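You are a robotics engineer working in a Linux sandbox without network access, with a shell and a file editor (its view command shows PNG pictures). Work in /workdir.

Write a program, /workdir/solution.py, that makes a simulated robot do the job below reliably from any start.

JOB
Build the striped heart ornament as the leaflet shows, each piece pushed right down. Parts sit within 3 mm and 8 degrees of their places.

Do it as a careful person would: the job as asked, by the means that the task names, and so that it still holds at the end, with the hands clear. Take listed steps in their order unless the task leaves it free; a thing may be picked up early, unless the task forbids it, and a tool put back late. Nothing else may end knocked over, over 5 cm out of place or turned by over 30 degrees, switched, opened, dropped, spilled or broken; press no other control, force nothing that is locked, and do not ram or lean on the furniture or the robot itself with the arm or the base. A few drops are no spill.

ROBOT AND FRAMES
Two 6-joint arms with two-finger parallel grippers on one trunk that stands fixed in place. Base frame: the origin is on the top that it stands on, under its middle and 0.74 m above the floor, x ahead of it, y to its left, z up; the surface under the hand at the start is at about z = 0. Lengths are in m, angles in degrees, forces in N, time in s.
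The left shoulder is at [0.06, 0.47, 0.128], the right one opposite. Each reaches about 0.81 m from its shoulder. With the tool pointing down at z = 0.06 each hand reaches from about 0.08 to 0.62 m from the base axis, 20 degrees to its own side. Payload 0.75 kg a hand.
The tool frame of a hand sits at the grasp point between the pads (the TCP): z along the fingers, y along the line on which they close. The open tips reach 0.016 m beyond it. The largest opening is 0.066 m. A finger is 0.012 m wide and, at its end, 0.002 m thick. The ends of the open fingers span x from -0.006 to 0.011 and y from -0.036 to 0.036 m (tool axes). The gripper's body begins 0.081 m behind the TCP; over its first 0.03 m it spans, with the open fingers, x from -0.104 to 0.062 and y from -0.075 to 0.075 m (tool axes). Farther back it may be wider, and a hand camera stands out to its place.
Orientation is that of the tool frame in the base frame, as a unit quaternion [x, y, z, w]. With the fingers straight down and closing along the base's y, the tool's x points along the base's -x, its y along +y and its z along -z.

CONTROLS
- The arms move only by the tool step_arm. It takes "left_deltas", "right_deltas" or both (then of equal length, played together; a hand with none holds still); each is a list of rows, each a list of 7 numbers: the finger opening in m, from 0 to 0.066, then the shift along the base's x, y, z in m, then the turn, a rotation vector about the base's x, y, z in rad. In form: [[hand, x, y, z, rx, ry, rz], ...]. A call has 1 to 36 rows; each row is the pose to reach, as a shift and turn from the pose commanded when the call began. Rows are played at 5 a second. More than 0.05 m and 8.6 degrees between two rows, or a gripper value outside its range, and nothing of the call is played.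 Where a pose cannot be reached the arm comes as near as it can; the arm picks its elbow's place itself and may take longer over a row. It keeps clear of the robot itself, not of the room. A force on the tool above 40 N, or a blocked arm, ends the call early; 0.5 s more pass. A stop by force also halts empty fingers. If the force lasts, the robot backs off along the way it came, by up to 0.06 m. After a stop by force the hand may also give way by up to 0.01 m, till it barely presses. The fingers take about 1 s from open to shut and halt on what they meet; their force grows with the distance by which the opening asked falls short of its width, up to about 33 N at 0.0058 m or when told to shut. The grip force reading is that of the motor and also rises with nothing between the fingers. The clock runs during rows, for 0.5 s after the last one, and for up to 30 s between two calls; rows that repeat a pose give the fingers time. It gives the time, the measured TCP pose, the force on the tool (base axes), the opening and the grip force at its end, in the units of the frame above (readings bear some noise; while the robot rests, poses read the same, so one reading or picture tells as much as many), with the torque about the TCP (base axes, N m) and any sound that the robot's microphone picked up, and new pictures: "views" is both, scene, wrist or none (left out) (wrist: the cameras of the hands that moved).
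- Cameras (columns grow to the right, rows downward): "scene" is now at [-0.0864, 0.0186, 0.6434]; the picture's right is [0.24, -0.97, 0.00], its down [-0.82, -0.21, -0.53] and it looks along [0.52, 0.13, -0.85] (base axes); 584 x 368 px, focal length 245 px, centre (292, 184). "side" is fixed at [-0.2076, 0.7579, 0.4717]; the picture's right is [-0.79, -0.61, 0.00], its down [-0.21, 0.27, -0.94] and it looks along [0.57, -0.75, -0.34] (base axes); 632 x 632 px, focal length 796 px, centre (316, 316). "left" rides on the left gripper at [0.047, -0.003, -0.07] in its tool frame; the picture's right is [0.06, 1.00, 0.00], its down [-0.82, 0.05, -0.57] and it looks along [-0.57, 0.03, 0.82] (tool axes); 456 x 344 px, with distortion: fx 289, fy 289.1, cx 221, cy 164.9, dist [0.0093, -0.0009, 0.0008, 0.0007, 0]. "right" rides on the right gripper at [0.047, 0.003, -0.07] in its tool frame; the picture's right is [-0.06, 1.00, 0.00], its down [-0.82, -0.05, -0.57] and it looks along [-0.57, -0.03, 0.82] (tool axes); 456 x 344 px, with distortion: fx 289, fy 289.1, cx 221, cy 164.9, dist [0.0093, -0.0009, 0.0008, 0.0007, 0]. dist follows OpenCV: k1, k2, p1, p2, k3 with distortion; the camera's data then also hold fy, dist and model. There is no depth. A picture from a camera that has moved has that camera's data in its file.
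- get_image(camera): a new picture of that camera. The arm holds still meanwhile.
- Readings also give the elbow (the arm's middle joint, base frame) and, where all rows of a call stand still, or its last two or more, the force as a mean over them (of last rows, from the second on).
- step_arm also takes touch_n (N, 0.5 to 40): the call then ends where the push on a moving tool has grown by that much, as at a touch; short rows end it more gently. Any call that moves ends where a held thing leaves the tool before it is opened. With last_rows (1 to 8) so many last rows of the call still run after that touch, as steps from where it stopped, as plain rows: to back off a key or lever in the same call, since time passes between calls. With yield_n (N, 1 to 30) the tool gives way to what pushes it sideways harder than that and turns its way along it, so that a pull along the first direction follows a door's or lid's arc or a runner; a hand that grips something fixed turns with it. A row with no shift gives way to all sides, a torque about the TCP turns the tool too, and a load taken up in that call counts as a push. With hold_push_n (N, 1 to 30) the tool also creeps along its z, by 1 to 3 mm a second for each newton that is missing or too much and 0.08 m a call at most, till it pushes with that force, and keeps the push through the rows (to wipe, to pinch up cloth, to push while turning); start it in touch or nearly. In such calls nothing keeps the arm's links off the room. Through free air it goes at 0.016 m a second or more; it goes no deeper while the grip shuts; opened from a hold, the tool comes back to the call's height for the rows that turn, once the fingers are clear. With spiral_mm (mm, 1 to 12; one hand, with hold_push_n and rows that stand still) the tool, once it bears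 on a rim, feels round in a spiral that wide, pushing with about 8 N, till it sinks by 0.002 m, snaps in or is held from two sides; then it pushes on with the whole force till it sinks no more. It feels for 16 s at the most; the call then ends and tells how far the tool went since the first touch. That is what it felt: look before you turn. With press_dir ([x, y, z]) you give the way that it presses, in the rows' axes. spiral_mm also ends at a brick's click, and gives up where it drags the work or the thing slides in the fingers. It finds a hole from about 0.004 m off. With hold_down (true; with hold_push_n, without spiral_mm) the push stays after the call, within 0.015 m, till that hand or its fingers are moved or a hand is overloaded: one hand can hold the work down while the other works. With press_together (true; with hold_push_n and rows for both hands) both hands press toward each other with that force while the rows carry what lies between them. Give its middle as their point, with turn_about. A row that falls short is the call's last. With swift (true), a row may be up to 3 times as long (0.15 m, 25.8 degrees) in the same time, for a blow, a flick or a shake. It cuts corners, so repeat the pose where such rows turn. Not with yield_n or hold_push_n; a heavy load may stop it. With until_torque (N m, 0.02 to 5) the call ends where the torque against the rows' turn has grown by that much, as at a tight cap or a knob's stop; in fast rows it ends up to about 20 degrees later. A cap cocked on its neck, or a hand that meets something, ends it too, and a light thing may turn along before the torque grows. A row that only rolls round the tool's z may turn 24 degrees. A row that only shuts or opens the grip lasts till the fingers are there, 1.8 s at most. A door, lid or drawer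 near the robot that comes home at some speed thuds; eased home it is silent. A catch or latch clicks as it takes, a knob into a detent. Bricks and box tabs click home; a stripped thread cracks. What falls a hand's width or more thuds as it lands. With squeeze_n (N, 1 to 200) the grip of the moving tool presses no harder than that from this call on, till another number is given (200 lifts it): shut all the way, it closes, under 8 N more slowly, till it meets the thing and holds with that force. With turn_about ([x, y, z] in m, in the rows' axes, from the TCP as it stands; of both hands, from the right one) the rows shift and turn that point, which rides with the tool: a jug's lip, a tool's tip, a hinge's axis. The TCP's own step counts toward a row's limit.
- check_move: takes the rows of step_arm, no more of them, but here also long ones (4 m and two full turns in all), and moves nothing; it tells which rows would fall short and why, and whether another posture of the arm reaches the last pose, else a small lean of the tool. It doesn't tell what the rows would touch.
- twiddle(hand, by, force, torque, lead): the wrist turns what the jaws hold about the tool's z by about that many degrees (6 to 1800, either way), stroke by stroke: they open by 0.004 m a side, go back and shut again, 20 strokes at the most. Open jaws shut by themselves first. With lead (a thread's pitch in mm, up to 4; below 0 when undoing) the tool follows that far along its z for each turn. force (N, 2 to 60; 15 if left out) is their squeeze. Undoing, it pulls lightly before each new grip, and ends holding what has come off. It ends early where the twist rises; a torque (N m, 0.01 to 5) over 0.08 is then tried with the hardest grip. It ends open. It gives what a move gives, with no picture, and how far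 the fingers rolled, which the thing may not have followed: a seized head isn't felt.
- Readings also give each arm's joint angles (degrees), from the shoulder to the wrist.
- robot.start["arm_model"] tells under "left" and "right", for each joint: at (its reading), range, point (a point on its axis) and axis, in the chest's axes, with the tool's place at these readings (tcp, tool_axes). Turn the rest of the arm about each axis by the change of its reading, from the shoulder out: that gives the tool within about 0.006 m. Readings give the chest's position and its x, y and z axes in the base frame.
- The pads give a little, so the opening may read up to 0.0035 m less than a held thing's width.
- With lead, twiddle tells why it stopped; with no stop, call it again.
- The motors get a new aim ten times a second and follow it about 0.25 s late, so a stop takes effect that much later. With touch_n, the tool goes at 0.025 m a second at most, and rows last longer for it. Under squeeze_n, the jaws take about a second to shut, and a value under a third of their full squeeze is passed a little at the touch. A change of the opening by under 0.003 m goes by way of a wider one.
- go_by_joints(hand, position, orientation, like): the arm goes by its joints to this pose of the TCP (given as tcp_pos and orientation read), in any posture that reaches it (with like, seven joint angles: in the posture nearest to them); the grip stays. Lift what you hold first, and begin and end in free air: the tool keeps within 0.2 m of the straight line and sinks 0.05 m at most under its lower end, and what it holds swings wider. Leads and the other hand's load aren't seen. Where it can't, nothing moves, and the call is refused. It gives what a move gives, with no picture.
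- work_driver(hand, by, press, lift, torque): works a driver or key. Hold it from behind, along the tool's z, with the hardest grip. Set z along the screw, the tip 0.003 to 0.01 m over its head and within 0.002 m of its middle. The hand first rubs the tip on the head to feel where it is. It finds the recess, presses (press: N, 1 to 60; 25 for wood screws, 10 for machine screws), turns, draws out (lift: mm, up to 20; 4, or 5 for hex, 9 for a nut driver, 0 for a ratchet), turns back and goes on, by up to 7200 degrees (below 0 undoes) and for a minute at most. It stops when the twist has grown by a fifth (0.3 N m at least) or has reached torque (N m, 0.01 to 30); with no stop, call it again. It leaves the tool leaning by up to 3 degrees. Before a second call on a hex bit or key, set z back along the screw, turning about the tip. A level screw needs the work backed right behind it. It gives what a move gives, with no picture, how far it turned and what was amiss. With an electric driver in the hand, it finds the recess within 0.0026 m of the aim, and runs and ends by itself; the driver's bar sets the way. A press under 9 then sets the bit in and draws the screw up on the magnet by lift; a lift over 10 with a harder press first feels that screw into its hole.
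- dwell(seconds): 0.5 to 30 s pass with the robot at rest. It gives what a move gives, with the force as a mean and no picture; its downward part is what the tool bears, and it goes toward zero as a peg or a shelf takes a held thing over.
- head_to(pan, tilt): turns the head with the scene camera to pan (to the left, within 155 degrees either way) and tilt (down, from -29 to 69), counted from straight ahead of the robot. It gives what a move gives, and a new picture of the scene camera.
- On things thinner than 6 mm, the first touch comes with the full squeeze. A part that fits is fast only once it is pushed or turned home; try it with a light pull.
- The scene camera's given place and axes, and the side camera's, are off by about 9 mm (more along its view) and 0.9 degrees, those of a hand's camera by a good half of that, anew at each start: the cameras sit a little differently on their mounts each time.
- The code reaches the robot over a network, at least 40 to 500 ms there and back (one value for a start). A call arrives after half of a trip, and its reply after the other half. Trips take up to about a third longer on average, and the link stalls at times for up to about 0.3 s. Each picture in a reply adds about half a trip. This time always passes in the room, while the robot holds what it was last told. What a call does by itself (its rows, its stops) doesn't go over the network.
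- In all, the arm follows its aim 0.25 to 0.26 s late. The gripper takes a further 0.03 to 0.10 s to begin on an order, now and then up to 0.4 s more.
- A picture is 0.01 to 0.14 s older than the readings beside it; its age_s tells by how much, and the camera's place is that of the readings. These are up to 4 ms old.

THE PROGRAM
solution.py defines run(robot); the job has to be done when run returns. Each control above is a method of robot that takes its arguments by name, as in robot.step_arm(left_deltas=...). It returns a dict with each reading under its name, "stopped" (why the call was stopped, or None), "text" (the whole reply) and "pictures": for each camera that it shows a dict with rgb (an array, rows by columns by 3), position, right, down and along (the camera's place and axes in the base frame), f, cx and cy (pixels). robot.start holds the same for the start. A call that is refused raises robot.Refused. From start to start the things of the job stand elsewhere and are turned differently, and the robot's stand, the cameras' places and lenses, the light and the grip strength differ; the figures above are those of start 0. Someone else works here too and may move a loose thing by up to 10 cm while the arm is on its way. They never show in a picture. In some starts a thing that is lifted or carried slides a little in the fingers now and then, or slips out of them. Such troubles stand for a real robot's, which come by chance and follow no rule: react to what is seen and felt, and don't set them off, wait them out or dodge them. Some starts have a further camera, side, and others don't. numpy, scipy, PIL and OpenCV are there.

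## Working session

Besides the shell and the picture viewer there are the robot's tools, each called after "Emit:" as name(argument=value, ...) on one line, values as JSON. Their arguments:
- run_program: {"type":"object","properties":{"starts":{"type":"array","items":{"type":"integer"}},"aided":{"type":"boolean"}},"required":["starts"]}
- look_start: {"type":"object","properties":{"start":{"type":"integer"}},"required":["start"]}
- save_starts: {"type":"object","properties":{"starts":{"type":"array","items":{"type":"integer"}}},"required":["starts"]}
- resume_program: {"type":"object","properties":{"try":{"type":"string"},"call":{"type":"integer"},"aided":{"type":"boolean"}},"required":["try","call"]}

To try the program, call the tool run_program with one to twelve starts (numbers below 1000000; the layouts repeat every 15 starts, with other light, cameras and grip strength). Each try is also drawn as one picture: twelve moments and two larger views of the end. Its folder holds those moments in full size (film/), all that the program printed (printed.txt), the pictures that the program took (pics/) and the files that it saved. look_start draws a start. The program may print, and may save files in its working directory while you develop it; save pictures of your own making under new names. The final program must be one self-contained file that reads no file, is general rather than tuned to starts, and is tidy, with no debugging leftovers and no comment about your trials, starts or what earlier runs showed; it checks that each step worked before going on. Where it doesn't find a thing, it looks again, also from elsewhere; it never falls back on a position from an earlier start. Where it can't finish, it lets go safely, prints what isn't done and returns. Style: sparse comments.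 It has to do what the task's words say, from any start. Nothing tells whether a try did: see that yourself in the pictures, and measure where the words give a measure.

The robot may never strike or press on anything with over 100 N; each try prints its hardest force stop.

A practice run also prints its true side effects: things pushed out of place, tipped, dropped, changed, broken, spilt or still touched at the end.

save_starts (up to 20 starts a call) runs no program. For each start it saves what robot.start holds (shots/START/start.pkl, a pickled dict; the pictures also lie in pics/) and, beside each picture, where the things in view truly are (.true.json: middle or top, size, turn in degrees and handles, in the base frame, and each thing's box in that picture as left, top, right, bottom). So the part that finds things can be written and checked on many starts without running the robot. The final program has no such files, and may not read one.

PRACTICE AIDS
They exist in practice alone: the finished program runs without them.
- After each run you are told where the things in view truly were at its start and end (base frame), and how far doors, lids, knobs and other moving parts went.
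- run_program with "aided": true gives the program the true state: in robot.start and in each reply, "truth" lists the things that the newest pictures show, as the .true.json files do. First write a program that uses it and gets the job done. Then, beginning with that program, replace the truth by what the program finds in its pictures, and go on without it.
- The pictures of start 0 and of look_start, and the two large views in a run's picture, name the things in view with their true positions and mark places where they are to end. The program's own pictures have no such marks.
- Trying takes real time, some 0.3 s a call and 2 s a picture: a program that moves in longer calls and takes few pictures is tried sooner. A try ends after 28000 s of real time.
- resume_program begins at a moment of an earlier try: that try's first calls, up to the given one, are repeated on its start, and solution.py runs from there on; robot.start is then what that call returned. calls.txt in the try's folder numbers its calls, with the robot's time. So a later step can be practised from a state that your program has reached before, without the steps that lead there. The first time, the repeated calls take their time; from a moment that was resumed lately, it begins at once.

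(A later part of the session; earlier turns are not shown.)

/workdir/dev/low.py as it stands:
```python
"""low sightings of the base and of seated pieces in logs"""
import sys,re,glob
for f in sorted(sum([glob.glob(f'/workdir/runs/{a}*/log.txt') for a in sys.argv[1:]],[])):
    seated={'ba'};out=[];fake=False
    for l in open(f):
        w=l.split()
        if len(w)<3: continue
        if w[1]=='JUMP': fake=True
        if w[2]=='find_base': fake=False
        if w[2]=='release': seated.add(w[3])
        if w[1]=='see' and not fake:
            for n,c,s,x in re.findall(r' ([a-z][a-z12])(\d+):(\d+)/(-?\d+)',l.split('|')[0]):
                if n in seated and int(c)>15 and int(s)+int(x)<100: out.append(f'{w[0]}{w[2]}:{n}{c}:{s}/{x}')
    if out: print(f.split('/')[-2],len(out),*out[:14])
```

Emit:
run_program(starts=[100,101,102,103,104,105,106,107])

```text
start 100: the program ran to its end; ended at 1303 s after 490 calls; force stops 0; side effects: none; picture: runs/028_start100/film.png
truly, at the start (base frame, m): square dowel middle [0.255, 0.08, 0.09], turned -90.0 degrees; wooden spool middle [0.36, -0.208, 0.026], turned 60.0 degrees; purple heart slat middle [0.462, -0.286, 0.021], turned 80.0 degrees; blue heart slat middle [0.217, 0.153, 0.021], turned 37.0 degrees; white heart slat middle [0.167, -0.125, 0.011], turned -93.0 degrees; teal heart slat middle [0.448, 0.207, 0.021], turned 86.0 degrees; pink heart slat middle [0.332, -0.285, 0.027], turned -21.0 degrees; red heart lobe middle [0.298, 0.267, 0.029], turned -119.0 degrees; red heart lobe middle [0.446, -0.072, 0.029], turned -90.0 degrees; blue sock middle [0.349, 0.49, 0.004], its own corners (two of the hem, then the upper outer ends) [[0.208, 0.527, 0.005], [0.341, 0.424, 0.005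], [0.501, 0.497, 0.006], [0.474, 0.547, 0.007]], the middle of its top edge [0.321, 0.495, 0.001], 100% lying open; art brush middle [0.632, 0.502, 0.126], turned 160.0 degrees; art brush middle [0.633, 0.484, 0.126], turned -152.0 degrees; blue sock middle [0.349, 0.395, 0.004], its own corners (two of the hem, then the upper outer ends) [[0.208, 0.432, 0.005], [0.341, 0.329, 0.005], [0.501, 0.402, 0.006], [0.474, 0.452, 0.007]], the middle of its top edge [0.321, 0.4, 0.001], 100% lying open; art brush middle [0.639, 0.511, 0.126], turned 128.0 degrees; art brush middle [0.643, 0.476, 0.125], turned -155.0 degrees; cast oval base middle [0.31, -0.065, 0.025], turned -90.0 degrees
truly, at the end (base frame, m): square dowel middle [0.31, -0.065, 0.1], turned -180.0 degrees; wooden spool middle [0.31, -0.065, 0.058], turned 66.0 degrees; purple heart slat middle [0.31, -0.065, 0.086], turned 91.0 degrees; blue heart slat middle [0.309, -0.065, 0.109], turned 91.0 degrees; white heart slat middle [0.309, -0.065, 0.132], turned 91.0 degrees; teal heart slat middle [0.309, -0.065, 0.155], turned -89.0 degrees; pink heart slat middle [0.309, -0.065, 0.184], turned 91.0 degrees; red heart lobe middle [0.308, -0.023, 0.21], turned 90.0 degrees; red heart lobe middle [0.309, -0.107, 0.21], turned -89.0 degrees; tea towel middle [0.357, -0.55, 0.021], its own corners [[0.47, -0.461, 0.014], [0.467, -0.547, 0.01], [0.261, -0.643, 0.001], [0.388, -0.509, 0.046]], 21% lying open; blue sock middle [0.349, 0.49, 0.004], its own corners (two of the hem, then the upper outer ends) [[0.208, 0.527, 0.005], [0.341, 0.424, 0.005], [0.501, 0.497, 0.006], [0.474, 0.547, 0.007]], the middle of its top edge [0.321, 0.495, 0.001], 100% lying open; blue sock middle [0.349, 0.395, 0.004], its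 own corners (two of the hem, then the upper outer ends) [[0.208, 0.432, 0.005], [0.341, 0.329, 0.005], [0.501, 0.402, 0.006], [0.474, 0.452, 0.007]], the middle of its top edge [0.321, 0.4, 0.001], 100% lying open; art brush middle [0.632, 0.502, 0.126], turned 160.0 degrees; art brush middle [0.633, 0.484, 0.126], turned -152.0 degrees; art brush middle [0.639, 0.511, 0.126], turned 128.0 degrees; art brush middle [0.643, 0.476, 0.125], turned -155.0 degrees

start 101: the program ran to its end; ended at 938 s after 368 calls; force stops 0; side effects: none; picture: runs/028_start101/film.png
truly, at the start (base frame, m): square dowel middle [0.255, 0.18, 0.09], turned -90.0 degrees; wooden spool middle [0.423, 0.122, 0.026], turned 53.0 degrees; purple heart slat middle [0.239, -0.188, 0.021], turned 40.0 degrees; blue heart slat middle [0.438, 0.306, 0.021], turned 89.0 degrees; white heart slat middle [0.464, -0.252, 0.021], turned -98.0 degrees; teal heart slat middle [0.236, 0.349, 0.021], turned 172.0 degrees; pink heart slat middle [0.432, -0.061, 0.027], turned -92.0 degrees; red heart lobe middle [0.236, 0.276, 0.029], turned 152.0 degrees; red heart lobe middle [0.181, 0.13, 0.026], turned 172.0 degrees; cast oval base middle [0.31, 0.035, 0.025], turned -90.0 degrees; heart project board middle [0.35, 0.035, 0.015], turned -90.0 degrees; striped ornament leaflet middle [0.596, 0.035, 0.133], turned -90.0 degrees; tea towel middle [0.357, -0.45, 0.021], its own corners [[0.47, -0.361, 0.014], [0.467, -0.447, 0.01], [0.261, -0.543, 0.001], [0.388, -0.409, 0.046]], 21% lying open
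truly, at the end (base frame, m): square dowel middle [0.31, 0.035, 0.1], turned 90.0 degrees; wooden spool middle [0.31, 0.035, 0.058], turned 110.0 degrees; purple heart slat middle [0.31, 0.036, 0.086], turned -90.0 degrees; blue heart slat middle [0.31, 0.036, 0.109], turned -90.0 degrees; white heart slat middle [0.31, 0.036, 0.132], turned 90.0 degrees; teal heart slat middle [0.31, 0.036, 0.155], turned -90.0 degrees; pink heart slat middle [0.31, 0.036, 0.184], turned -90.0 degrees; red heart lobe middle [0.31, -0.007, 0.21], turned -90.0 degrees; red heart lobe middle [0.31, 0.078, 0.21], turned 90.0 degrees; tea towel middle [0.357, -0.45, 0.021], its own corners [[0.47, -0.361, 0.014], [0.467, -0.447, 0.01], [0.261, -0.543, 0.001], [0.388, -0.409, 0.046]], 21% lying open; blue sock middle [0.349, 0.495, 0.004], its own corners (two of the hem, then the upper outer ends) [[0.208, 0.532, 0.005], [0.341, 0.429, 0.005], [0.501, 0.502, 0.006], [0.474, 0.552, 0.007]], the middle of its top edge [0.321, 0.5, 0.001], 100% lying open; blue sock middle [0.349, 0.59, 0.004], its own corners (two of the hem, then the upper outer ends) [[0.208, 0.627, 0.005], [0.341, 0.524, 0.005], [0.501, 0.597, 0.006], [0.474, 0.647, 0.007]], the middle of its top edge [0.321, 0.595, 0.001], 100% lying open; art brush middle [0.633, 0.584, 0.126], turned -152.0 degrees; art brush middle [0.632, 0.602, 0.126], turned 160.0 degrees; art brush middle [0.643, 0.576, 0.125], turned -155.0 degrees; art brush middle [0.639, 0.611, 0.126], turned 128.0 degrees

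start 102: the program ran to its end; ended at 986 s after 411 calls; force stops 0; side effects: none; picture: runs/028_start102/film.png
truly, at the start (base frame, m): square dowel middle [0.255, 0.18, 0.09], turned -90.0 degrees; wooden spool middle [0.212, -0.152, 0.026], turned -109.0 degrees; purple heart slat middle [0.17, 0.052, 0.011], turned -59.0 degrees; blue heart slat middle [0.334, 0.211, 0.021], turned -118.0 degrees; white heart slat middle [0.209, -0.257, 0.021], turned -106.0 degrees; teal heart slat middle [0.446, 0.156, 0.021], turned -109.0 degrees; pink heart slat middle [0.37, -0.205, 0.027], turned -93.0 degrees; red heart lobe middle [0.103, 0.033, 0.02], turned -1.0 degrees; red heart lobe middle [0.494, -0.238, 0.029], turned -2.0 degrees; cast oval base middle [0.31, 0.035, 0.025], turned -90.0 degrees; heart project board middle [0.35, 0.035, 0.015], turned -90.0 degrees; striped ornament leaflet middle [0.596, 0.035, 0.133], turned -90.0 degrees; tea towel middle [0.357, -0.45, 0.021], its own corners [[0.47, -0.361, 0.014], [0.467, -0.447, 0.01], [0.261, -0.543, 0.001], [0.388, -0.409, 0.046]], 21% lying open
truly, at the end (base frame, m): square dowel middle [0.31, 0.036, 0.1], turned 90.0 degrees; wooden spool middle [0.31, 0.035, 0.058], turned -48.0 degrees; purple heart slat middle [0.31, 0.036, 0.086], turned 90.0 degrees; blue heart slat middle [0.31, 0.036, 0.109], turned -90.0 degrees; white heart slat middle [0.309, 0.036, 0.132], turned 90.0 degrees; teal heart slat middle [0.309, 0.036, 0.155], turned 89.0 degrees; pink heart slat middle [0.309, 0.037, 0.184], turned 89.0 degrees; red heart lobe middle [0.309, 0.079, 0.21], turned 89.0 degrees; red heart lobe middle [0.308, -0.006, 0.21], turned 90.0 degrees; tea towel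 middle [0.357, -0.45, 0.021], its own corners [[0.47, -0.361, 0.014], [0.467, -0.447, 0.01], [0.261, -0.543, 0.001], [0.388, -0.409, 0.046]], 21% lying open; blue sock middle [0.349, 0.495, 0.004], its own corners (two of the hem, then the upper outer ends) [[0.208, 0.532, 0.005], [0.341, 0.429, 0.005], [0.501, 0.502, 0.006], [0.474, 0.552, 0.007]], the middle of its top edge [0.321, 0.5, 0.001], 100% lying open; blue sock middle [0.349, 0.59, 0.004], its own corners (two of the hem, then the upper outer ends) [[0.208, 0.627, 0.005], [0.341, 0.524, 0.005], [0.501, 0.597, 0.006], [0.474, 0.647, 0.007]], the middle of its top edge [0.321, 0.595, 0.001], 100% lying open; art brush middle [0.633, 0.584, 0.126], turned -152.0 degrees; art brush middle [0.632, 0.602, 0.126], turned 160.0 degrees; art brush middle [0.643, 0.576, 0.125], turned -155.0 degrees; tall glass middle [0.652, 0.594, 0.075], turned 110.0 degrees

start 103: the program ran to its end; ended at 1032 s after 410 calls; force stops 0; side effects: none; picture: runs/028_start103/film.png
truly, at the start (base frame, m): square dowel middle [0.255, 0.18, 0.09], turned -90.0 degrees; wooden spool middle [0.437, 0.087, 0.026], turned 26.0 degrees; purple heart slat middle [0.274, -0.285, 0.021], turned -4.0 degrees; blue heart slat middle [0.233, 0.374, 0.021], turned 34.0 degrees; white heart slat middle [0.44, -0.2, 0.021], turned -87.0 degrees; teal heart slat middle [0.425, 0.288, 0.021], turned -98.0 degrees; pink heart slat middle [0.37, -0.205, 0.027], turned -93.0 degrees; red heart lobe middle [0.481, 0.316, 0.029], turned -93.0 degrees; red heart lobe middle [0.309, 0.192, 0.029], turned 125.0 degrees; cast oval base middle [0.31, 0.035, 0.025], turned -90.0 degrees; heart project board middle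 [0.35, 0.035, 0.015], turned -90.0 degrees; striped ornament leaflet middle [0.596, 0.035, 0.133], turned -90.0 degrees; tea towel middle [0.357, -0.45, 0.021], its own corners [[0.47, -0.361, 0.014], [0.467, -0.447, 0.01], [0.261, -0.543, 0.001], [0.388, -0.409, 0.046]], 21% lying open
truly, at the end (base frame, m): square dowel middle [0.31, 0.036, 0.1], turned -90.0 degrees; wooden spool middle [0.31, 0.035, 0.058], turned 176.0 degrees; purple heart slat middle [0.31, 0.036, 0.086], turned 90.0 degrees; blue heart slat middle [0.31, 0.036, 0.109], turned 90.0 degrees; white heart slat middle [0.31, 0.036, 0.132], turned 90.0 degrees; teal heart slat middle [0.31, 0.036, 0.155], turned 90.0 degrees; pink heart slat middle [0.309, 0.037, 0.184], turned 91.0 degrees; red heart lobe middle [0.309, 0.079, 0.21], turned -90.0 degrees; red heart lobe middle [0.31, -0.005, 0.21], turned 91.0 degrees; tea towel middle [0.357, -0.45, 0.021], its own corners [[0.47, -0.361, 0.014], [0.467, -0.447, 0.01], [0.261, -0.543, 0.001], [0.388, -0.409, 0.046]], 21% lying open; blue sock middle [0.349, 0.495, 0.004], its own corners (two of the hem, then the upper outer ends) [[0.208, 0.532, 0.005], [0.341, 0.429, 0.005], [0.501, 0.502, 0.006], [0.474, 0.552, 0.007]], the middle of its top edge [0.321, 0.5, 0.001], 100% lying open; blue sock middle [0.349, 0.59, 0.004], its own corners (two of the hem, then the upper outer ends) [[0.208, 0.627, 0.005], [0.341, 0.524, 0.005], [0.501, 0.597, 0.006], [0.474, 0.647, 0.007]], the middle of its top edge [0.321, 0.595, 0.001], 100% lying open; art brush middle [0.633, 0.584, 0.126], turned -152.0 degrees; art brush middle [0.632, 0.602, 0.126], turned 160.0 degrees; art brush middle [0.643, 0.576, 0.125], turned -155.0 degrees

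start 104: the program ran to its end; ended at 968 s after 377 calls; force stops 0; side effects: none; picture: runs/028_start104/film.png
truly, at the start (base frame, m): square dowel middle [0.255, 0.18, 0.09], turned -90.0 degrees; wooden spool middle [0.316, -0.274, 0.026], turned -113.0 degrees; purple heart slat middle [0.248, -0.226, 0.021], turned -116.0 degrees; blue heart slat middle [0.411, 0.269, 0.021], turned -74.0 degrees; white heart slat middle [0.461, -0.177, 0.021], turned -96.0 degrees; teal heart slat middle [0.208, 0.325, 0.021], turned 59.0 degrees; pink heart slat middle [0.28, -0.104, 0.027], turned -9.0 degrees; red heart lobe middle [0.207, 0.147, 0.029], turned -179.0 degrees; red heart lobe middle [0.451, 0.057, 0.029], turned -101.0 degrees; cast oval base middle [0.31, 0.035, 0.025], turned -90.0 degrees; heart project board middle [0.35, 0.035, 0.015], turned -90.0 degrees; striped ornament leaflet middle [0.596, 0.035, 0.133], turned -90.0 degrees; tea towel middle [0.357, -0.45, 0.021], its own corners [[0.471, -0.361, 0.014], [0.468, -0.447, 0.01], [0.261, -0.543, 0.001], [0.388, -0.409, 0.046]], 21% lying open; blue sock middle [0.349, 0.495, 0.004], its own corners (two of the hem, then the upper outer ends) [[0.208, 0.533, 0.005], [0.341, 0.43, 0.005], [0.501, 0.502, 0.006], [0.474, 0.552, 0.007]], the middle of its top edge [0.32, 0.5, 0.001], 100% lying open
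truly, at the end (base frame, m): square dowel middle [0.31, 0.035, 0.1], turned 0.0 degrees; wooden spool middle [0.31, 0.035, 0.058], turned -111.0 degrees; purple heart slat middle [0.31, 0.035, 0.086], turned -90.0 degrees; blue heart slat middle [0.31, 0.035, 0.109], turned 90.0 degrees; white heart slat middle [0.31, 0.035, 0.132], turned -90.0 degrees; teal heart slat middle [0.31, 0.035, 0.155], turned -90.0 degrees; pink heart slat middle [0.31, 0.036, 0.184], turned 90.0 degrees; red heart lobe middle [0.31, 0.078, 0.21], turned 90.0 degrees; red heart lobe middle [0.31, -0.006, 0.21], turned -90.0 degrees; tea towel middle [0.357, -0.45, 0.021], its own corners [[0.471, -0.361, 0.014], [0.468, -0.447, 0.01], [0.261, -0.543, 0.001], [0.388, -0.409, 0.046]], 21% lying open; blue sock middle [0.349, 0.495, 0.004], its own corners (two of the hem, then the upper outer ends) [[0.208, 0.533, 0.005], [0.341, 0.43, 0.005], [0.501, 0.502, 0.006], [0.474, 0.552, 0.007]], the middle of its top edge [0.32, 0.5, 0.001], 100% lying open; blue sock middle [0.349, 0.59, 0.004], its own corners (two of the hem, then the upper outer ends) [[0.208, 0.628, 0.005], [0.341, 0.525, 0.005], [0.501, 0.597, 0.006], [0.474, 0.647, 0.007]], the middle of its top edge [0.32, 0.595, 0.001], 100% lying open; art brush middle [0.632, 0.584, 0.126], turned -152.0 degrees; art brush middle [0.632, 0.602, 0.126], turned 160.0 degrees; art brush middle [0.643, 0.577, 0.125], turned -155.0 degrees; tall glass middle [0.652, 0.594, 0.075], turned 110.0 degrees

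start 105: the program ran to its end; ended at 1127 s after 394 calls; force stops 0; side effects: none; picture: runs/028_start105/film.png
truly, at the start (base frame, m): square dowel middle [0.255, 0.18, 0.09], turned -90.0 degrees; wooden spool middle [0.085, -0.046, 0.017], turned 167.0 degrees; purple heart slat middle [0.427, -0.118, 0.021], turned 85.0 degrees; blue heart slat middle [0.446, 0.345, 0.021], turned -148.0 degrees; white heart slat middle [0.56, -0.259, 0.012], turned 152.0 degrees; teal heart slat middle [0.188, 0.229, 0.018], turned -75.0 degrees; pink heart slat middle [0.228, -0.293, 0.027], turned -15.0 degrees; red heart lobe middle [0.31, 0.256, 0.029], turned 155.0 degrees; red heart lobe middle [0.203, 0.062, 0.029], turned 61.0 degrees; cast oval base middle [0.31, 0.035, 0.025], turned -90.0 degrees; heart project board middle [0.35, 0.035, 0.015], turned -90.0 degrees; tea towel middle [0.357, -0.45, 0.021], its own corners [[0.47, -0.361, 0.014], [0.467, -0.447, 0.01], [0.261, -0.543, 0.001], [0.388, -0.409, 0.046]], 21% lying open; striped ornament leaflet middle [0.596, 0.035, 0.133], turned -90.0 degrees; thread spool middle [0.66, -0.515, 0.022], turned 90.0 degrees
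truly, at the end (base frame, m): square dowel middle [0.31, 0.035, 0.1], turned 0.0 degrees; wooden spool middle [0.31, 0.035, 0.058], turned -107.0 degrees; purple heart slat middle [0.31, 0.036, 0.086], turned 90.0 degrees; blue heart slat middle [0.31, 0.036, 0.109], turned 90.0 degrees; white heart slat middle [0.31, 0.036, 0.132], turned -90.0 degrees; teal heart slat middle [0.31, 0.035, 0.155], turned 90.0 degrees; pink heart slat middle [0.31, 0.035, 0.184], turned 90.0 degrees; red heart lobe middle [0.31, 0.077, 0.21], turned -89.0 degrees; red heart lobe middle [0.31, -0.007, 0.21], turned -90.0 degrees; tea towel middle [0.357, -0.45, 0.021], its own corners [[0.47, -0.361, 0.014], [0.467, -0.447, 0.01], [0.261, -0.543, 0.001], [0.388, -0.409, 0.046]], 21% lying open; blue sock middle [0.349, 0.495, 0.004], its own corners (two of the hem, then the upper outer ends) [[0.208, 0.532, 0.005], [0.341, 0.429, 0.005], [0.501, 0.502, 0.006], [0.474, 0.552, 0.007]], the middle of its top edge [0.321, 0.5, 0.001], 100% lying open; blue sock middle [0.349, 0.59, 0.004], its own corners (two of the hem, then the upper outer ends) [[0.208, 0.627, 0.005], [0.341, 0.524, 0.005], [0.501, 0.597, 0.006], [0.474, 0.647, 0.007]], the middle of its top edge [0.321, 0.595, 0.001], 100% lying open; art brush middle [0.633, 0.584, 0.126], turned -152.0 degrees; art brush middle [0.632, 0.602, 0.126], turned 160.0 degrees; art brush middle [0.643, 0.576, 0.125], turned -155.0 degrees; tall glass middle [0.652, 0.594, 0.075], turned 110.0 degrees

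start 106: the program ran to its end; ended at 982 s after 402 calls; force stops 0; side effects: none; picture: runs/028_start106/film.png
truly, at the start (base frame, m): square dowel middle [0.255, 0.18, 0.09], turned -90.0 degrees; wooden spool middle [0.294, -0.135, 0.026], turned -70.0 degrees; purple heart slat middle [0.277, -0.303, 0.021], turned -167.0 degrees; blue heart slat middle [0.377, 0.303, 0.021], turned -89.0 degrees; white heart slat middle [0.44, -0.2, 0.021], turned -87.0 degrees; teal heart slat middle [0.216, 0.285, 0.021], turned 113.0 degrees; pink heart slat middle [0.37, -0.259, 0.027], turned -101.0 degrees; red heart lobe middle [0.447, 0.263, 0.029], turned 127.0 degrees; red heart lobe middle [0.431, 0.019, 0.029], turned 125.0 degrees; cast oval base middle [0.31, 0.035, 0.025], turned -90.0 degrees; heart project board middle [0.35, 0.035, 0.015], turned -90.0 degrees; tea towel middle [0.357, -0.45, 0.021], its own corners [[0.47, -0.361, 0.014], [0.467, -0.447, 0.01], [0.261, -0.543, 0.001], [0.388, -0.409, 0.046]], 21% lying open; striped ornament leaflet middle [0.596, 0.035, 0.133], turned -90.0 degrees
truly, at the end (base frame, m): square dowel middle [0.31, 0.035, 0.1], turned 90.0 degrees; wooden spool middle [0.31, 0.035, 0.058], turned -42.0 degrees; purple heart slat middle [0.31, 0.035, 0.086], turned -89.0 degrees; blue heart slat middle [0.31, 0.035, 0.109], turned -89.0 degrees; white heart slat middle [0.31, 0.035, 0.132], turned -89.0 degrees; teal heart slat middle [0.31, 0.035, 0.155], turned -89.0 degrees; pink heart slat middle [0.31, 0.035, 0.184], turned 91.0 degrees; red heart lobe middle [0.311, -0.007, 0.21], turned 91.0 degrees; red heart lobe middle [0.309, 0.078, 0.21], turned 91.0 degrees; tea towel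 middle [0.357, -0.45, 0.021], its own corners [[0.47, -0.361, 0.014], [0.467, -0.447, 0.01], [0.261, -0.543, 0.001], [0.388, -0.409, 0.046]], 21% lying open; blue sock middle [0.349, 0.495, 0.004], its own corners (two of the hem, then the upper outer ends) [[0.208, 0.532, 0.005], [0.341, 0.429, 0.005], [0.501, 0.502, 0.006], [0.474, 0.552, 0.007]], the middle of its top edge [0.321, 0.5, 0.001], 100% lying open; blue sock middle [0.349, 0.59, 0.004], its own corners (two of the hem, then the upper outer ends) [[0.208, 0.627, 0.005], [0.341, 0.524, 0.005], [0.501, 0.597, 0.006], [0.474, 0.647, 0.007]], the middle of its top edge [0.321, 0.595, 0.001], 100% lying open; art brush middle [0.633, 0.584, 0.126], turned -152.0 degrees; art brush middle [0.632, 0.602, 0.126], turned 160.0 degrees; art brush middle [0.643, 0.576, 0.125], turned -155.0 degrees

start 107: the program ran to its end; ended at 1126 s after 446 calls; force stops 0; side effects: none; picture: runs/028_start107/film.png
truly, at the start (base frame, m): square dowel middle [0.255, 0.18, 0.09], turned -90.0 degrees; wooden spool middle [0.317, -0.082, 0.026], turned 166.0 degrees; purple heart slat middle [0.237, -0.103, 0.021], turned -83.0 degrees; blue heart slat middle [0.287, 0.277, 0.021], turned -92.0 degrees; white heart slat middle [0.432, -0.137, 0.021], turned 92.0 degrees; teal heart slat middle [0.44, 0.255, 0.021], turned -88.0 degrees; pink heart slat middle [0.37, -0.205, 0.027], turned -93.0 degrees; red heart lobe middle [0.085, 0.189, 0.02], turned 38.0 degrees; red heart lobe middle [0.206, -0.255, 0.029], turned -61.0 degrees; cast oval base middle [0.31, 0.035, 0.025], turned -90.0 degrees; heart project board middle [0.35, 0.035, 0.015], turned -90.0 degrees; striped ornament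 leaflet middle [0.596, 0.035, 0.133], turned -90.0 degrees; tea towel middle [0.357, -0.45, 0.021], its own corners [[0.47, -0.361, 0.014], [0.467, -0.447, 0.01], [0.261, -0.543, 0.001], [0.388, -0.409, 0.046]], 21% lying open
truly, at the end (base frame, m): square dowel middle [0.31, 0.035, 0.1], turned 91.0 degrees; wooden spool middle [0.31, 0.035, 0.058], turned 68.0 degrees; purple heart slat middle [0.31, 0.035, 0.086], turned 91.0 degrees; blue heart slat middle [0.31, 0.035, 0.109], turned 91.0 degrees; white heart slat middle [0.31, 0.035, 0.132], turned 91.0 degrees; teal heart slat middle [0.31, 0.035, 0.155], turned 91.0 degrees; pink heart slat middle [0.31, 0.035, 0.184], turned 91.0 degrees; red heart lobe middle [0.311, -0.008, 0.21], turned 90.0 degrees; red heart lobe middle [0.31, 0.077, 0.21], turned 91.0 degrees; tea towel middle [0.357, -0.45, 0.021], its own corners [[0.47, -0.361, 0.014], [0.467, -0.447, 0.01], [0.261, -0.543, 0.001], [0.388, -0.409, 0.046]], 21% lying open; blue sock middle [0.349, 0.495, 0.004], its own corners (two of the hem, then the upper outer ends) [[0.208, 0.532, 0.005], [0.341, 0.429, 0.005], [0.501, 0.502, 0.006], [0.474, 0.552, 0.007]], the middle of its top edge [0.321, 0.5, 0.001], 100% lying open; blue sock middle [0.349, 0.59, 0.004], its own corners (two of the hem, then the upper outer ends) [[0.208, 0.627, 0.005], [0.341, 0.524, 0.005], [0.501, 0.597, 0.006], [0.474, 0.647, 0.007]], the middle of its top edge [0.321, 0.595, 0.001], 100% lying open; art brush middle [0.633, 0.584, 0.126], turned -152.0 degrees; art brush middle [0.632, 0.602, 0.126], turned 160.0 degrees; art brush middle [0.643, 0.576, 0.125], turned -155.0 degrees; art brush middle [0.639, 0.611, 0.126], turned 128.0 degrees
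```

```bash
cd /workdir && python3 dev/low.py 028; for r in runs/028*; do echo $r; grep -h "SETBACK\|push_down\|CRASH" $r/log.txt | cut -c1-120; grep -A9 END $r/log.txt | sed 's/  */ /g' | cut -c1-60| tr '\n' ';'; echo; done
```

```text
028_start100 19 165S:sp99:33/25 176ls:sp99:34/15 199l:do63:22/15 203ls:sp133:45/30 205S:sp101:41/31 216S:sp101:48/39 219rr:do32:34/34 247ls:sp101:43/21 272ls:sp117:42/31 274S:sp98:38/29 287S:sp98:35/23 319rs:sp102:43/37 339rs:sp105:50/45 352rs:pu89:48/38
028_start101 6 169l:do39:23/15 201r:do60:18/8 201r:bl16:0/0 295ls:sp98:47/36 326ls:sp99:51/42 341ls:bl132:55/39
028_start102 18 151S:sp96:49/39 163ls:sp96:46/32 184l:do37:38/26 200rs:sp96:48/38 222rs:sp105:36/15 224S:sp95:38/22 237ls:sp96:41/22 260ls:sp96:30/15 262S:sp96:31/18 273S:sp96:32/21 290rs:sp96:25/7 310rs:sp96:28/12 312S:sp96:28/10 324rs:sp96:31/19
028_start103 1 306rs:bl125:54/36
028_start104 11 193l:do36:25/18 227r:do71:54/37 243ls:pu92:45/33 243ls:bl116:56/41 269ls:sp96:54/42 282rs:sp98:50/39 282rs:pu82:50/40 282rs:bl128:56/39 315ls:pu92:42/34 315ls:bl138:49/31 369rs:sp96:52/37
028_start105 13 161S:sp94:53/43 172ls:sp94:50/33 192l:do58:9/7 210rs:sp98:55/35 248ls:pu97:45/37 274ls:sp102:54/36 288rs:sp98:55/37 314rs:sp94:54/41 327ls:sp95:40/17 327ls:bl117:56/34 354ls:sp103:37/15 356S:sp95:52/42 366ls:sp95:51/41
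028_start106 6 170ls:sp100:46/35 190l:do22:23/9 206rs:sp100:54/43 225r:do46:39/30 275rs:sp98:52/42 302rs:sp97:39/20
028_start107 14 214r:do40:32/24 218rs:bl98:62/33 220S:bl98:58/29 230ls:bl98:56/24 252ls:bl99:58/28 254S:bl99:57/27 265rs:bl123:49/27 292rs:bl99:58/26 294S:bl99:53/22 304ls:bl99:56/24 327ls:bl99:57/26 329S:bl99:58/27 340rs:bl99:62/32 361r:r155:7/5
runs/028_start100
213 SETBACK the white slat slipped out of the fingers
284 SETBACK the teal slat slipped out of the fingers
463 == push_down r1 t=2158
490 END t=2252 cpu=312 ; do[ 0.4 -0.1 99.5] lean[ 0.3 -0.1] yaw0.3 ; sp[ 0.6 0. 58.6] lean[ 1.1 -0.3] yaw1.3 ; pu[ 0.5 -0.2 87.3] lean[-0.4 0.1] yaw0.7 ; bl[ 0.5 -0. 109.1] lean[0.9 0.2] yaw0.5 ; wh[ 0.7 -0.4 132.3] lean[2.1 0.1] yaw0.7 ; te[ 0.7 -0.2 155.7] lean[-1.3 0.2] yaw0.5 ; pi[ 0.2 -0.2 178.8] lean[1.6 0.1] yaw0.4 ; r1[ -0.3 41.9 210.1] lean[-0.7 -0.1] yaw0.3 ; r2[ 0.6 -43. 210. ] lean[-0.9 -0.2] yaw0.9;
runs/028_start101
242 SETBACK the pink slat is not where it was
368 END t=1656 cpu=179 ; do[ 0.6 0.1 99.5] lean[0.5 0.1] yaw0.4 ; sp[ 0.2 -0.3 58.2] lean[ 0.8 -0.1] yaw-0.9 ; pu[ 0.3 0.2 87.5] lean[-0. -0.1] yaw0.3 ; bl[ 0.3 0.5 109.8] lean[-0.1 -0. ] yaw0.0 ; wh[ 0.5 0.1 132.3] lean[ 2.7 -0.2] yaw0.1 ; te[ 1. 0. 155.5] lean[ 0.8 -0.2] yaw0.1 ; pi[ 1. 0.3 178.9] lean[1.5 0.1] yaw0.0 ; r1[ 1.1 -42.3 210.2] lean[-0.8 0.1] yaw-0.3 ; r2[ 0.8 42.4 210.4] lean[-0.3 -0. ] yaw0.3;
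runs/028_start102
270 SETBACK the pink slat slipped out of the fingers
388 == push_down r1 t=1632
411 END t=1729 cpu=212 ; do[-0.1 0.5 99.5] lean[-0.1 0.4] yaw-0.1 ; sp[ 0.2 -0.1 58.2] lean[0.1 0. ] yaw1.3 ; pu[ 0.1 0.6 87.1] lean[-0.1 0.3] yaw-0.6 ; bl[ 0. 0.1 110. ] lean[-0.3 0.1] yaw-0.3 ; wh[ -0.2 0.6 133.1] lean[0.9 0. ] yaw-0.7 ; te[ -0.1 0.9 156. ] lean[-0.6 0.2] yaw-1.1 ; pi[ -0.4 1.5 179. ] lean[0.5 0.2] yaw-1.2 ; r1[ -1.2 -41.4 210. ] lean[-0. -0.2] yaw-0.2 ; r2[ 0.2 43.8 210.1] lean[-0.1 -0.2] yaw-0.6;
runs/028_start103
90 SETBACK the right arm has fallen short
410 END t=1790 cpu=169 ; do[ 0.6 0.4 99.5] lean[0.4 0.3] yaw-0.0 ; sp[ 0.5 -0. 58.2] lean[1.1 0.1] yaw-1.4 ; pu[ 0.8 0.5 86.6] lean[-0.2 0.3] yaw0.2 ; bl[ 0.7 0.8 109.2] lean[1. 0.4] yaw-0.2 ; wh[ 1.1 0.7 132. ] lean[ 2.1 -0.4] yaw0.4 ; te[ 1. 0.3 155.5] lean[-1. -0.2] yaw0.5 ; pi[ 0.1 1.4 179.2] lean[ 1.4 -0.1] yaw0.6 ; r1[ -0.3 43.8 210.2] lean[-0.8 0.2] yaw0.0 ; r2[ 1. -41.3 209.8] lean[-0.5 0. ] yaw0.8;
runs/028_start104
377 END t=1845 cpu=260 ; do[ 0.6 -0.1 99.5] lean[ 0.5 -0.1] yaw-0.3 ; sp[ 0.3 -0.3 58.2] lean[ 0.5 -0.3] yaw-0.1 ; pu[ 0.5 -0.3 87.7] lean[-0.6 -0.3] yaw0.0 ; bl[ 0.5 -0.2 109.6] lean[ 0.7 -0.5] yaw0.1 ; wh[ 0.9 -0. 132.3] lean[ 2.3 -0.6] yaw0.1 ; te[ 1.2 -0.3 155.4] lean[ 0.2 -1. ] yaw0.2 ; pi[ 1. 0.4 178.8] lean[ 1. -0.2] yaw-0.3 ; r1[ 1. 42.9 210.5] lean[-0.4 0.1] yaw-0.6 ; r2[ 0.5 -41.9 210.1] lean[-0.7 0.1] yaw-0.6;
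runs/028_start105
394 END t=1995 cpu=203 ; do[ 0.4 0.1 99.5] lean[0.3 0. ] yaw0.5 ; sp[ 0.3 0.2 57.9] lean[ 0.4 -0. ] yaw0.3 ; pu[ 0.1 -0.3 87. ] lean[-0.3 0. ] yaw1.0 ; bl[ 0.1 0.2 109.7] lean[0.3 0.3] yaw0.1 ; wh[ 0.2 0.3 132.5] lean[ 2.4 -0.4] yaw0.3 ; te[ 1. 0.1 155. ] lean[ 0.5 -0.2] yaw-0.1 ; pi[ 0.6 0. 178.7] lean[1.4 0.1] yaw-0.5 ; r1[ 0.5 -42.9 210.1] lean[-0.6 -0.2] yaw-0.2 ; r2[ 0.9 41.9 210.2] lean[-0.6 -0.2] yaw0.5;
runs/028_start106
402 END t=1743 cpu=167 ; do[ 0.1 -0.1 99.5] lean[ 0.1 -0.1] yaw1.2 ; sp[-0.2 -0.4 58. ] lean[-0.5 -0.3] yaw-0.5 ; pu[ 0.4 0. 87.6] lean[-0.4 -0.2] yaw0.7 ; bl[ 0.2 -0.2 109.9] lean[-0.2 -0.2] yaw1.0 ; wh[ 0.1 -0.2 133.2] lean[ 1.6 -0.2] yaw1.0 ; te[ 0.3 -0.5 156.3] lean[-0.4 -0.3] yaw1.2 ; pi[ 0.1 0.2 179.2] lean[ 0.9 -0.1] yaw1.4 ; r1[ -1. 42.6 210.3] lean[-0.1 0.1] yaw0.6 ; r2[ 1.4 -42. 210. ] lean[-0.2 0.2] yaw0.9;
runs/028_start107
103 SETBACK the purple slat is not where it was
373 == push_down r2 t=1633
398 == push_down r1 t=1766
421 == push_down r2 t=1884
446 END t=1968 cpu=170 ; do[ 0.5 -0. 99.5] lean[ 0.4 -0. ] yaw0.5 ; sp[ 0.2 -0.2 58. ] lean[0.4 0.1] yaw0.8 ; pu[ 0.5 -0.3 87.1] lean[-1.2 0. ] yaw0.9 ; bl[ 0.2 0.1 109. ] lean[1.2 0.3] yaw0.2 ; wh[ 0.7 0.1 131.8] lean[ 2.7 -0.2] yaw0.5 ; te[ 1.2 0.1 155. ] lean[ 1. -0.3] yaw0.5 ; pi[ 0.6 -0.4 179.2] lean[1.2 0.1] yaw0.3 ; r1[ 1.4 -43.2 209.9] lean[-0.2 -0.2] yaw-0.0 ; r2[ 0.3 42.5 210.3] lean[-0.5 0.5] yaw0.3;
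```

View /workdir/runs/028_start102/film.png

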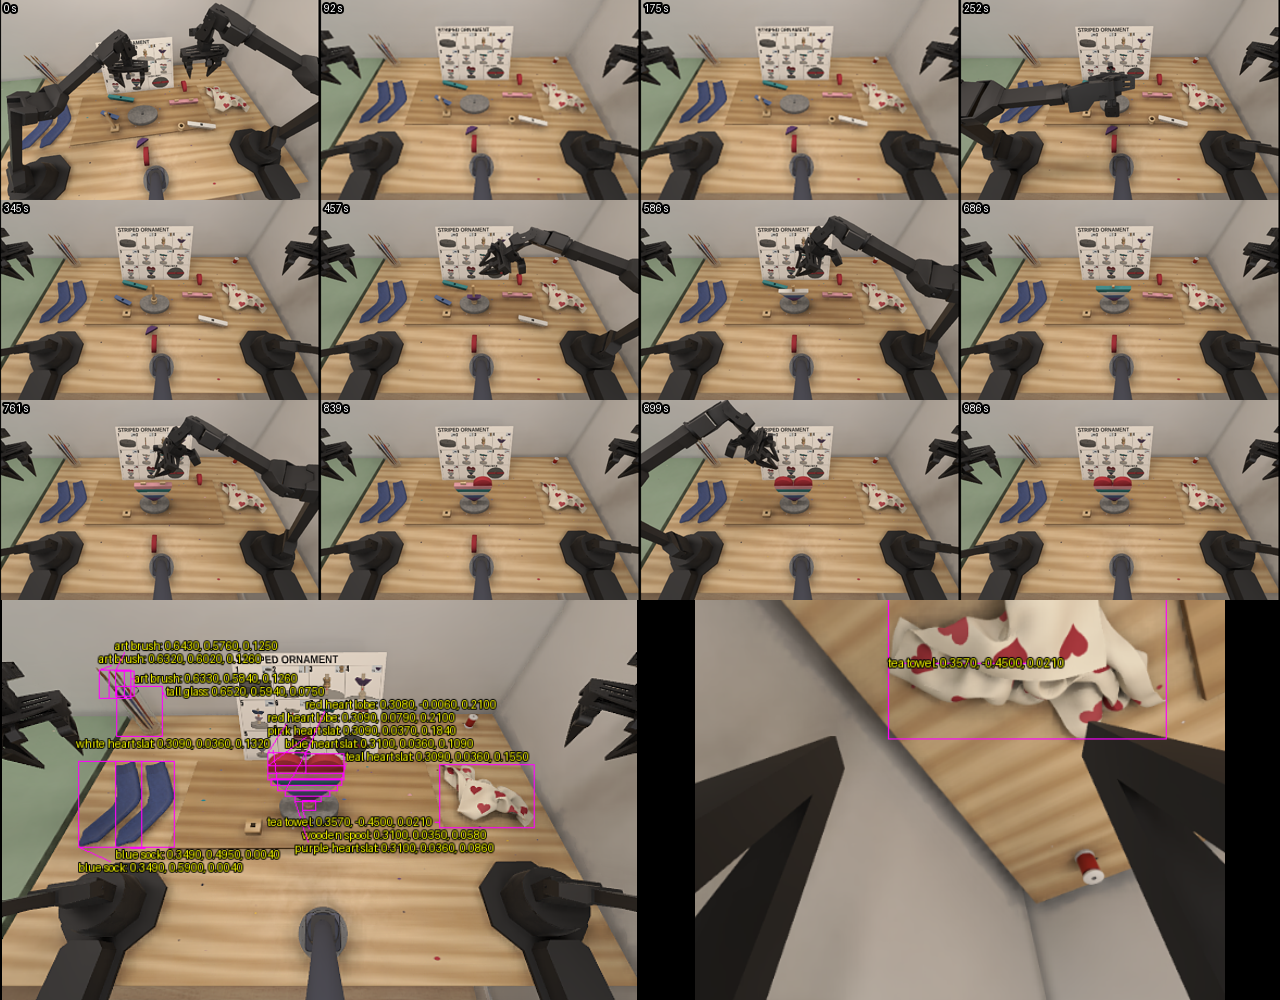

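```bash
cd /workdir && awk '$1>=208 && $1<=232' runs/028_start100/log.txt | sed 's/  */ /g' | cut -c1-190; echo; awk '$1>=279 && $1<=300' runs/028_start100/log.txt | sed 's/  */ /g' | cut -c1-190; echo;  awk '$1>=265 && $1<=274' runs/028_start102/log.txt | sed 's/  */ /g' | cut -c1-190; echo; awk '$1>=80 && $1<=100' runs/028_start103/log.txt | sed 's/  */ /g' | cut -c1-250
```

```text
208 see r wh77:100/100 | bl[ 0.4 -2.1 109.6] lean[ 0.3 -1. ] yaw-0.0 wh[-143.4 -61. 11.4] lean[-57.2 2.9] yaw-3.0
209 see r wh71:97/97 | bl[ 0.4 -2.1 109.6] lean[ 0.3 -1. ] yaw-0.0 wh[-143.4 -61. 11.2] lean[-57.2 3. ] yaw-3.0
212 mv wh[-147.6 -63.3 36. ] lean[-57.2 2.9] yaw-2.8 F [-1. 1. -6.] w 0.0218
213 ! ['stopped in row 9 (right hand): the held thing left the tool; the commanded pose is now the measured one']
213 SETBACK the white slat slipped out of the fingers
213 == recover t=1113
214 == review wh t=1114
216 see S ba335:100/99 sp101:48/39 pu66:67/63
216 == find wh t=1121
219 see rr do32:34/34 sp184:66/55 bl150:89/88 | bl[ 0.5 -2. 109.7] lean[ 0. -0.2] yaw-0.0 
221 choose wh -> 616:90/87 wh[-151. -47.4 12.3] lean[-57.2 1.9] yaw-1.9
221 identify wh -> 0.888 wh[-151. -47.4 12.3] lean[-57.2 1.9] yaw-1.9
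221 == grasp wh right 30/[30. -1.5 0. ] 0.043 t=1148
222 see r wh108:100/100 | bl[ 0.5 -2. 109.7] lean[ 0. -0.2] yaw-0.0 wh[-150.9 -47.4 12.2] lean[-57.3 1.3] yaw-1.3
223 see r wh89:100/100 | bl[ 0.5 -2. 109.7] lean[ 0. -0.2] yaw-0.0 wh[-150.9 -47.4 11.9] lean[-57.3 1.4] yaw-1.4
224 see r wh77:99/94 | bl[ 0.5 -2. 109.7] lean[ 0. -0.2] yaw-0.0 wh[-150.9 -47.4 11.6] lean[-57.3 1.4] yaw-1.4
225 see r wh70:100/100 | bl[ 0.5 -2. 109.7] lean[ 0. -0.2] yaw-0.0 wh[-150.9 -47.3 11.4] lean[-57.3 1.4] yaw-1.4
228 mv wh[-151.3 -52.7 35.8] lean[-57.3 1.6] yaw-1.7 F [ 0. 0. -6.] w 0.0218
229 mv wh[-148.7 -45.4 117.2] lean[-57.3 1.6] yaw-1.6 F [ 0. 1. -6.] w 0.0218
229 see r wh40:98/93 | wh[-148.6 -45.4 118.2] lean[-57.3 1.6] yaw-1.6
229 == hand_over wh t=1174
231 mv wh[-25.3 175.9 165.8] lean[30.1 1.2] yaw-2.7 F [ -2. -10. 0.] w 0.0218
231 see r wh40:92/91 te11:0/0 | wh[-25.1 175.9 166.1] lean[30. 1.3] yaw-2.1
232 mv wh[-28.2 183.9 166. ] lean[28.4 -0.4] yaw0.7 F [-1. 0. 3.] w 0.0218
232 see r wh40:95/86 | wh[-29.4 184.3 166.1] lean[28.3 -0.1] yaw1.4
232 == grasp wh left 30/[12. 0. 2.5] 0.042 t=1192

279 see l te131:100/100 | wh[ 1.1 -1.7 132.6] lean[ 0.4 -0.5] yaw0.4 te[139. 273.1 20.8] lean[-0.3 0.3] yaw-3.7
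280 see l te140:97/90 | wh[ 1.1 -1.7 132.6] lean[ 0.4 -0.5] yaw0.4 te[139. 273.1 20.8] lean[-0.2 0.3] yaw-3.7
283 mv te[138.6 272.8 42.9] lean[ 1. -0.9] yaw-3.8 F [-0. -0. -6.] w 0.0213
284 ! ['stopped in row 8 (left hand): the held thing left the tool; the commanded pose is now the measured one']
284 SETBACK the teal slat slipped out of the fingers
284 == recover t=1392
285 == review te t=1394
287 see S ba336:99/97 sp98:35/23 pu66:65/63
287 == find te t=1403
290 see ll | wh[ 1.1 -1.6 132.6] lean[ 0.4 -0.5] yaw0.4 
292 choose te -> 714:95/86 te[107.6 275.6 19.8] lean[-57.1 4.4] yaw-4.4
292 identify te -> 0.906 te[107.6 275.6 19.8] lean[-57.1 4.4] yaw-4.4
292 == grasp te left 40/[30. 1.5 -0. ] 0.043 t=1443
293 see l te136:100/100 | wh[ 1.1 -1.6 132.6] lean[ 0.4 -0.5] yaw0.4 te[108.4 274.8 20.8] lean[-57.1 4.4] yaw-4.4
294 see l te117:100/100 | wh[ 1.1 -1.6 132.6] lean[ 0.4 -0.5] yaw0.4 te[108.4 274.7 20.7] lean[-57.1 4.4] yaw-4.4
295 see l te93:99/93 | wh[ 1.1 -1.6 132.6] lean[ 0.4 -0.5] yaw0.4 te[108.4 274.7 20.6] lean[-57.1 4.4] yaw-4.4
296 see l te81:98/86 | wh[ 1.1 -1.6 132.6] lean[ 0.4 -0.5] yaw0.4 te[108.4 274.7 20.6] lean[-57.1 4.4] yaw-4.4
299 mv te[106. 275.9 41.6] lean[-57.1 5. ] yaw-5.0 F [ 2. -2. -6.] w 0.0219
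300 mv te[109. 274.2 127.7] lean[-57.1 4.7] yaw-4.7 F [ 2. -1. -6.] w 0.0219
300 see l te47:96/92 | te[109.5 272.9 129.2] lean[-57.1 4.1] yaw-4.0
300 == hand_over te t=1491

265 see r pi224:93/89 | te[ 0.1 -0.2 155.6] lean[-0.1 0. ] yaw0.1 pi[ 60.3 -240.6 20.8] lean[ 0.2 -0.3] yaw-3.0
266 see r pi197:94/88 | te[ 0.1 -0.2 155.6] lean[-0.1 0. ] yaw0.1 pi[ 60.3 -240.6 20.9] lean[ 0.3 -0.4] yaw-3.0
269 mv pi[ 57.7 -241.8 42.1] lean[1.3 1. ] yaw-3.6 F [-0. 0. -6.] w 0.0213
270 ! ['stopped in row 9 (right hand): the held thing left the tool; the commanded pose is now the measured one']
270 SETBACK the pink slat slipped out of the fingers
270 == recover t=1147
271 == review pi t=1148
273 see S ba336:98/95 sp96:32/21 pu66:67/59
273 == find pi t=1152

80 see r ba11:55/53 sp154:94/92 | do[ 0.1 -0.6 99.5] lean[ 0.1 -0.4] yaw0.8 sp[127.6 52.1 26.4] lean[0. 0.] yaw88.8
81 see r sp155:86/79 | do[ 0.2 -0.6 99.5] lean[ 0.1 -0.4] yaw0.8 sp[127.6 52. 26.6] lean[-0. 0.] yaw88.8
82 see r sp165:87/83 | do[ 0.2 -0.6 99.5] lean[ 0.1 -0.4] yaw0.8 sp[127.6 51.9 26.8] lean[-0. 0.1] yaw88.8
83 see r sp170:89/86 | do[ 0.2 -0.6 99.5] lean[ 0.1 -0.4] yaw0.8 sp[127.7 51.9 27. ] lean[-0. 0.1] yaw88.5
84 see r sp170:94/92 | do[ 0.2 -0.6 99.5] lean[ 0.1 -0.4] yaw0.8 sp[127.7 51.9 27. ] lean[-0. 0.1] yaw88.5
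87 mv sp[126.1 49.3 47.8] lean[0.8 1.1] yaw-2.1 F [ 1. 1. -6.] w 0.0287
88 mv sp[129. 55. 132.9] lean[0.1 0.1] yaw-1.8 F [ 2. 1. -4.] w 0.0287
88 see r sp132:95/94 | sp[129.1 54.5 133.3] lean[0.4 0.1] yaw-1.6
88 == insert sp t=632
89 ! ['right hand out of reach, approached as far as the arm can: row 22 (row 22: the arm is stretched; short by 0.01 m and 6.0 degrees)']
90 ! ['right hand out of reach, approached as far as the arm can: row 3 (row 3: the arm is stretched; short by 0.006 m and 4.0 degrees)']
90 mv sp[-22.5 31.2 287.1] lean[-42.5 -24.9] yaw14.8 F [-1. -2. -2.] w 0.0287
90 SETBACK the right arm has fallen short
90 == recover t=640
90 == withdraw sp t=640
92 see rs sp149:83/79 | sp[-22.3 30.3 287.1] lean[-42.6 -24.8] yaw14.7
92 choose sp -> 149:83/77 sp[-22.2 30.3 287.1] lean[-42.6 -24.8] yaw14.6
92 == set_down sp 0.052 t=652
93 mv sp[ -22.9 -183.7 146.3] lean[1.7 0.2] yaw-60.6 F [1. 1. 3.] w 0.0287
93 see r sp131:98/98 | sp[ -23.4 -182.7 146.4] lean[1.7 0.2] yaw-60.3
94 mv sp[ -18.8 -180.8 51.6] lean[ 0.4 -0.2] yaw-59.9 F [1. 2. 3.] w 0.0287
94 see r sp131:92/89 | sp[ -19. -180.6 51.3] lean[ 0.2 -0.3] yaw-59.9
95 mv sp[ -18.9 -180.9 35.7] lean[-0.1 0.1] yaw-60.5 F [1. 0. 4.] w 0.0287
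95 see r sp131:91/86 | sp[ -18.8 -181. 35.1] lean[0. 0.1] yaw-60.5
96 mv sp[ -19.7 -180.3 32.4] lean[-0.1 0.1] yaw-60.4 F [0. 2. 2.] w 0.0287
97 mv sp[ -19.5 -180.3 29.5] lean[-0.1 0. ] yaw-60.3 F [1. 1. 3.] w 0.0287
98 mv sp[ -19.6 -180.4 26.7] lean[-0.1 0. ] yaw-60.3 F [1. 2. 3.] w 0.0287
99 mv sp[ -19.4 -180.5 26.1] lean[-0.2 0. ] yaw-60.4 F [0. 0. 7.] w 0.0287
100 mv sp[ -19.4 -180.5 25.9] lean[-0.4 0.3] yaw-60.2 F [-4. -6. 15.] w 0.0287
```

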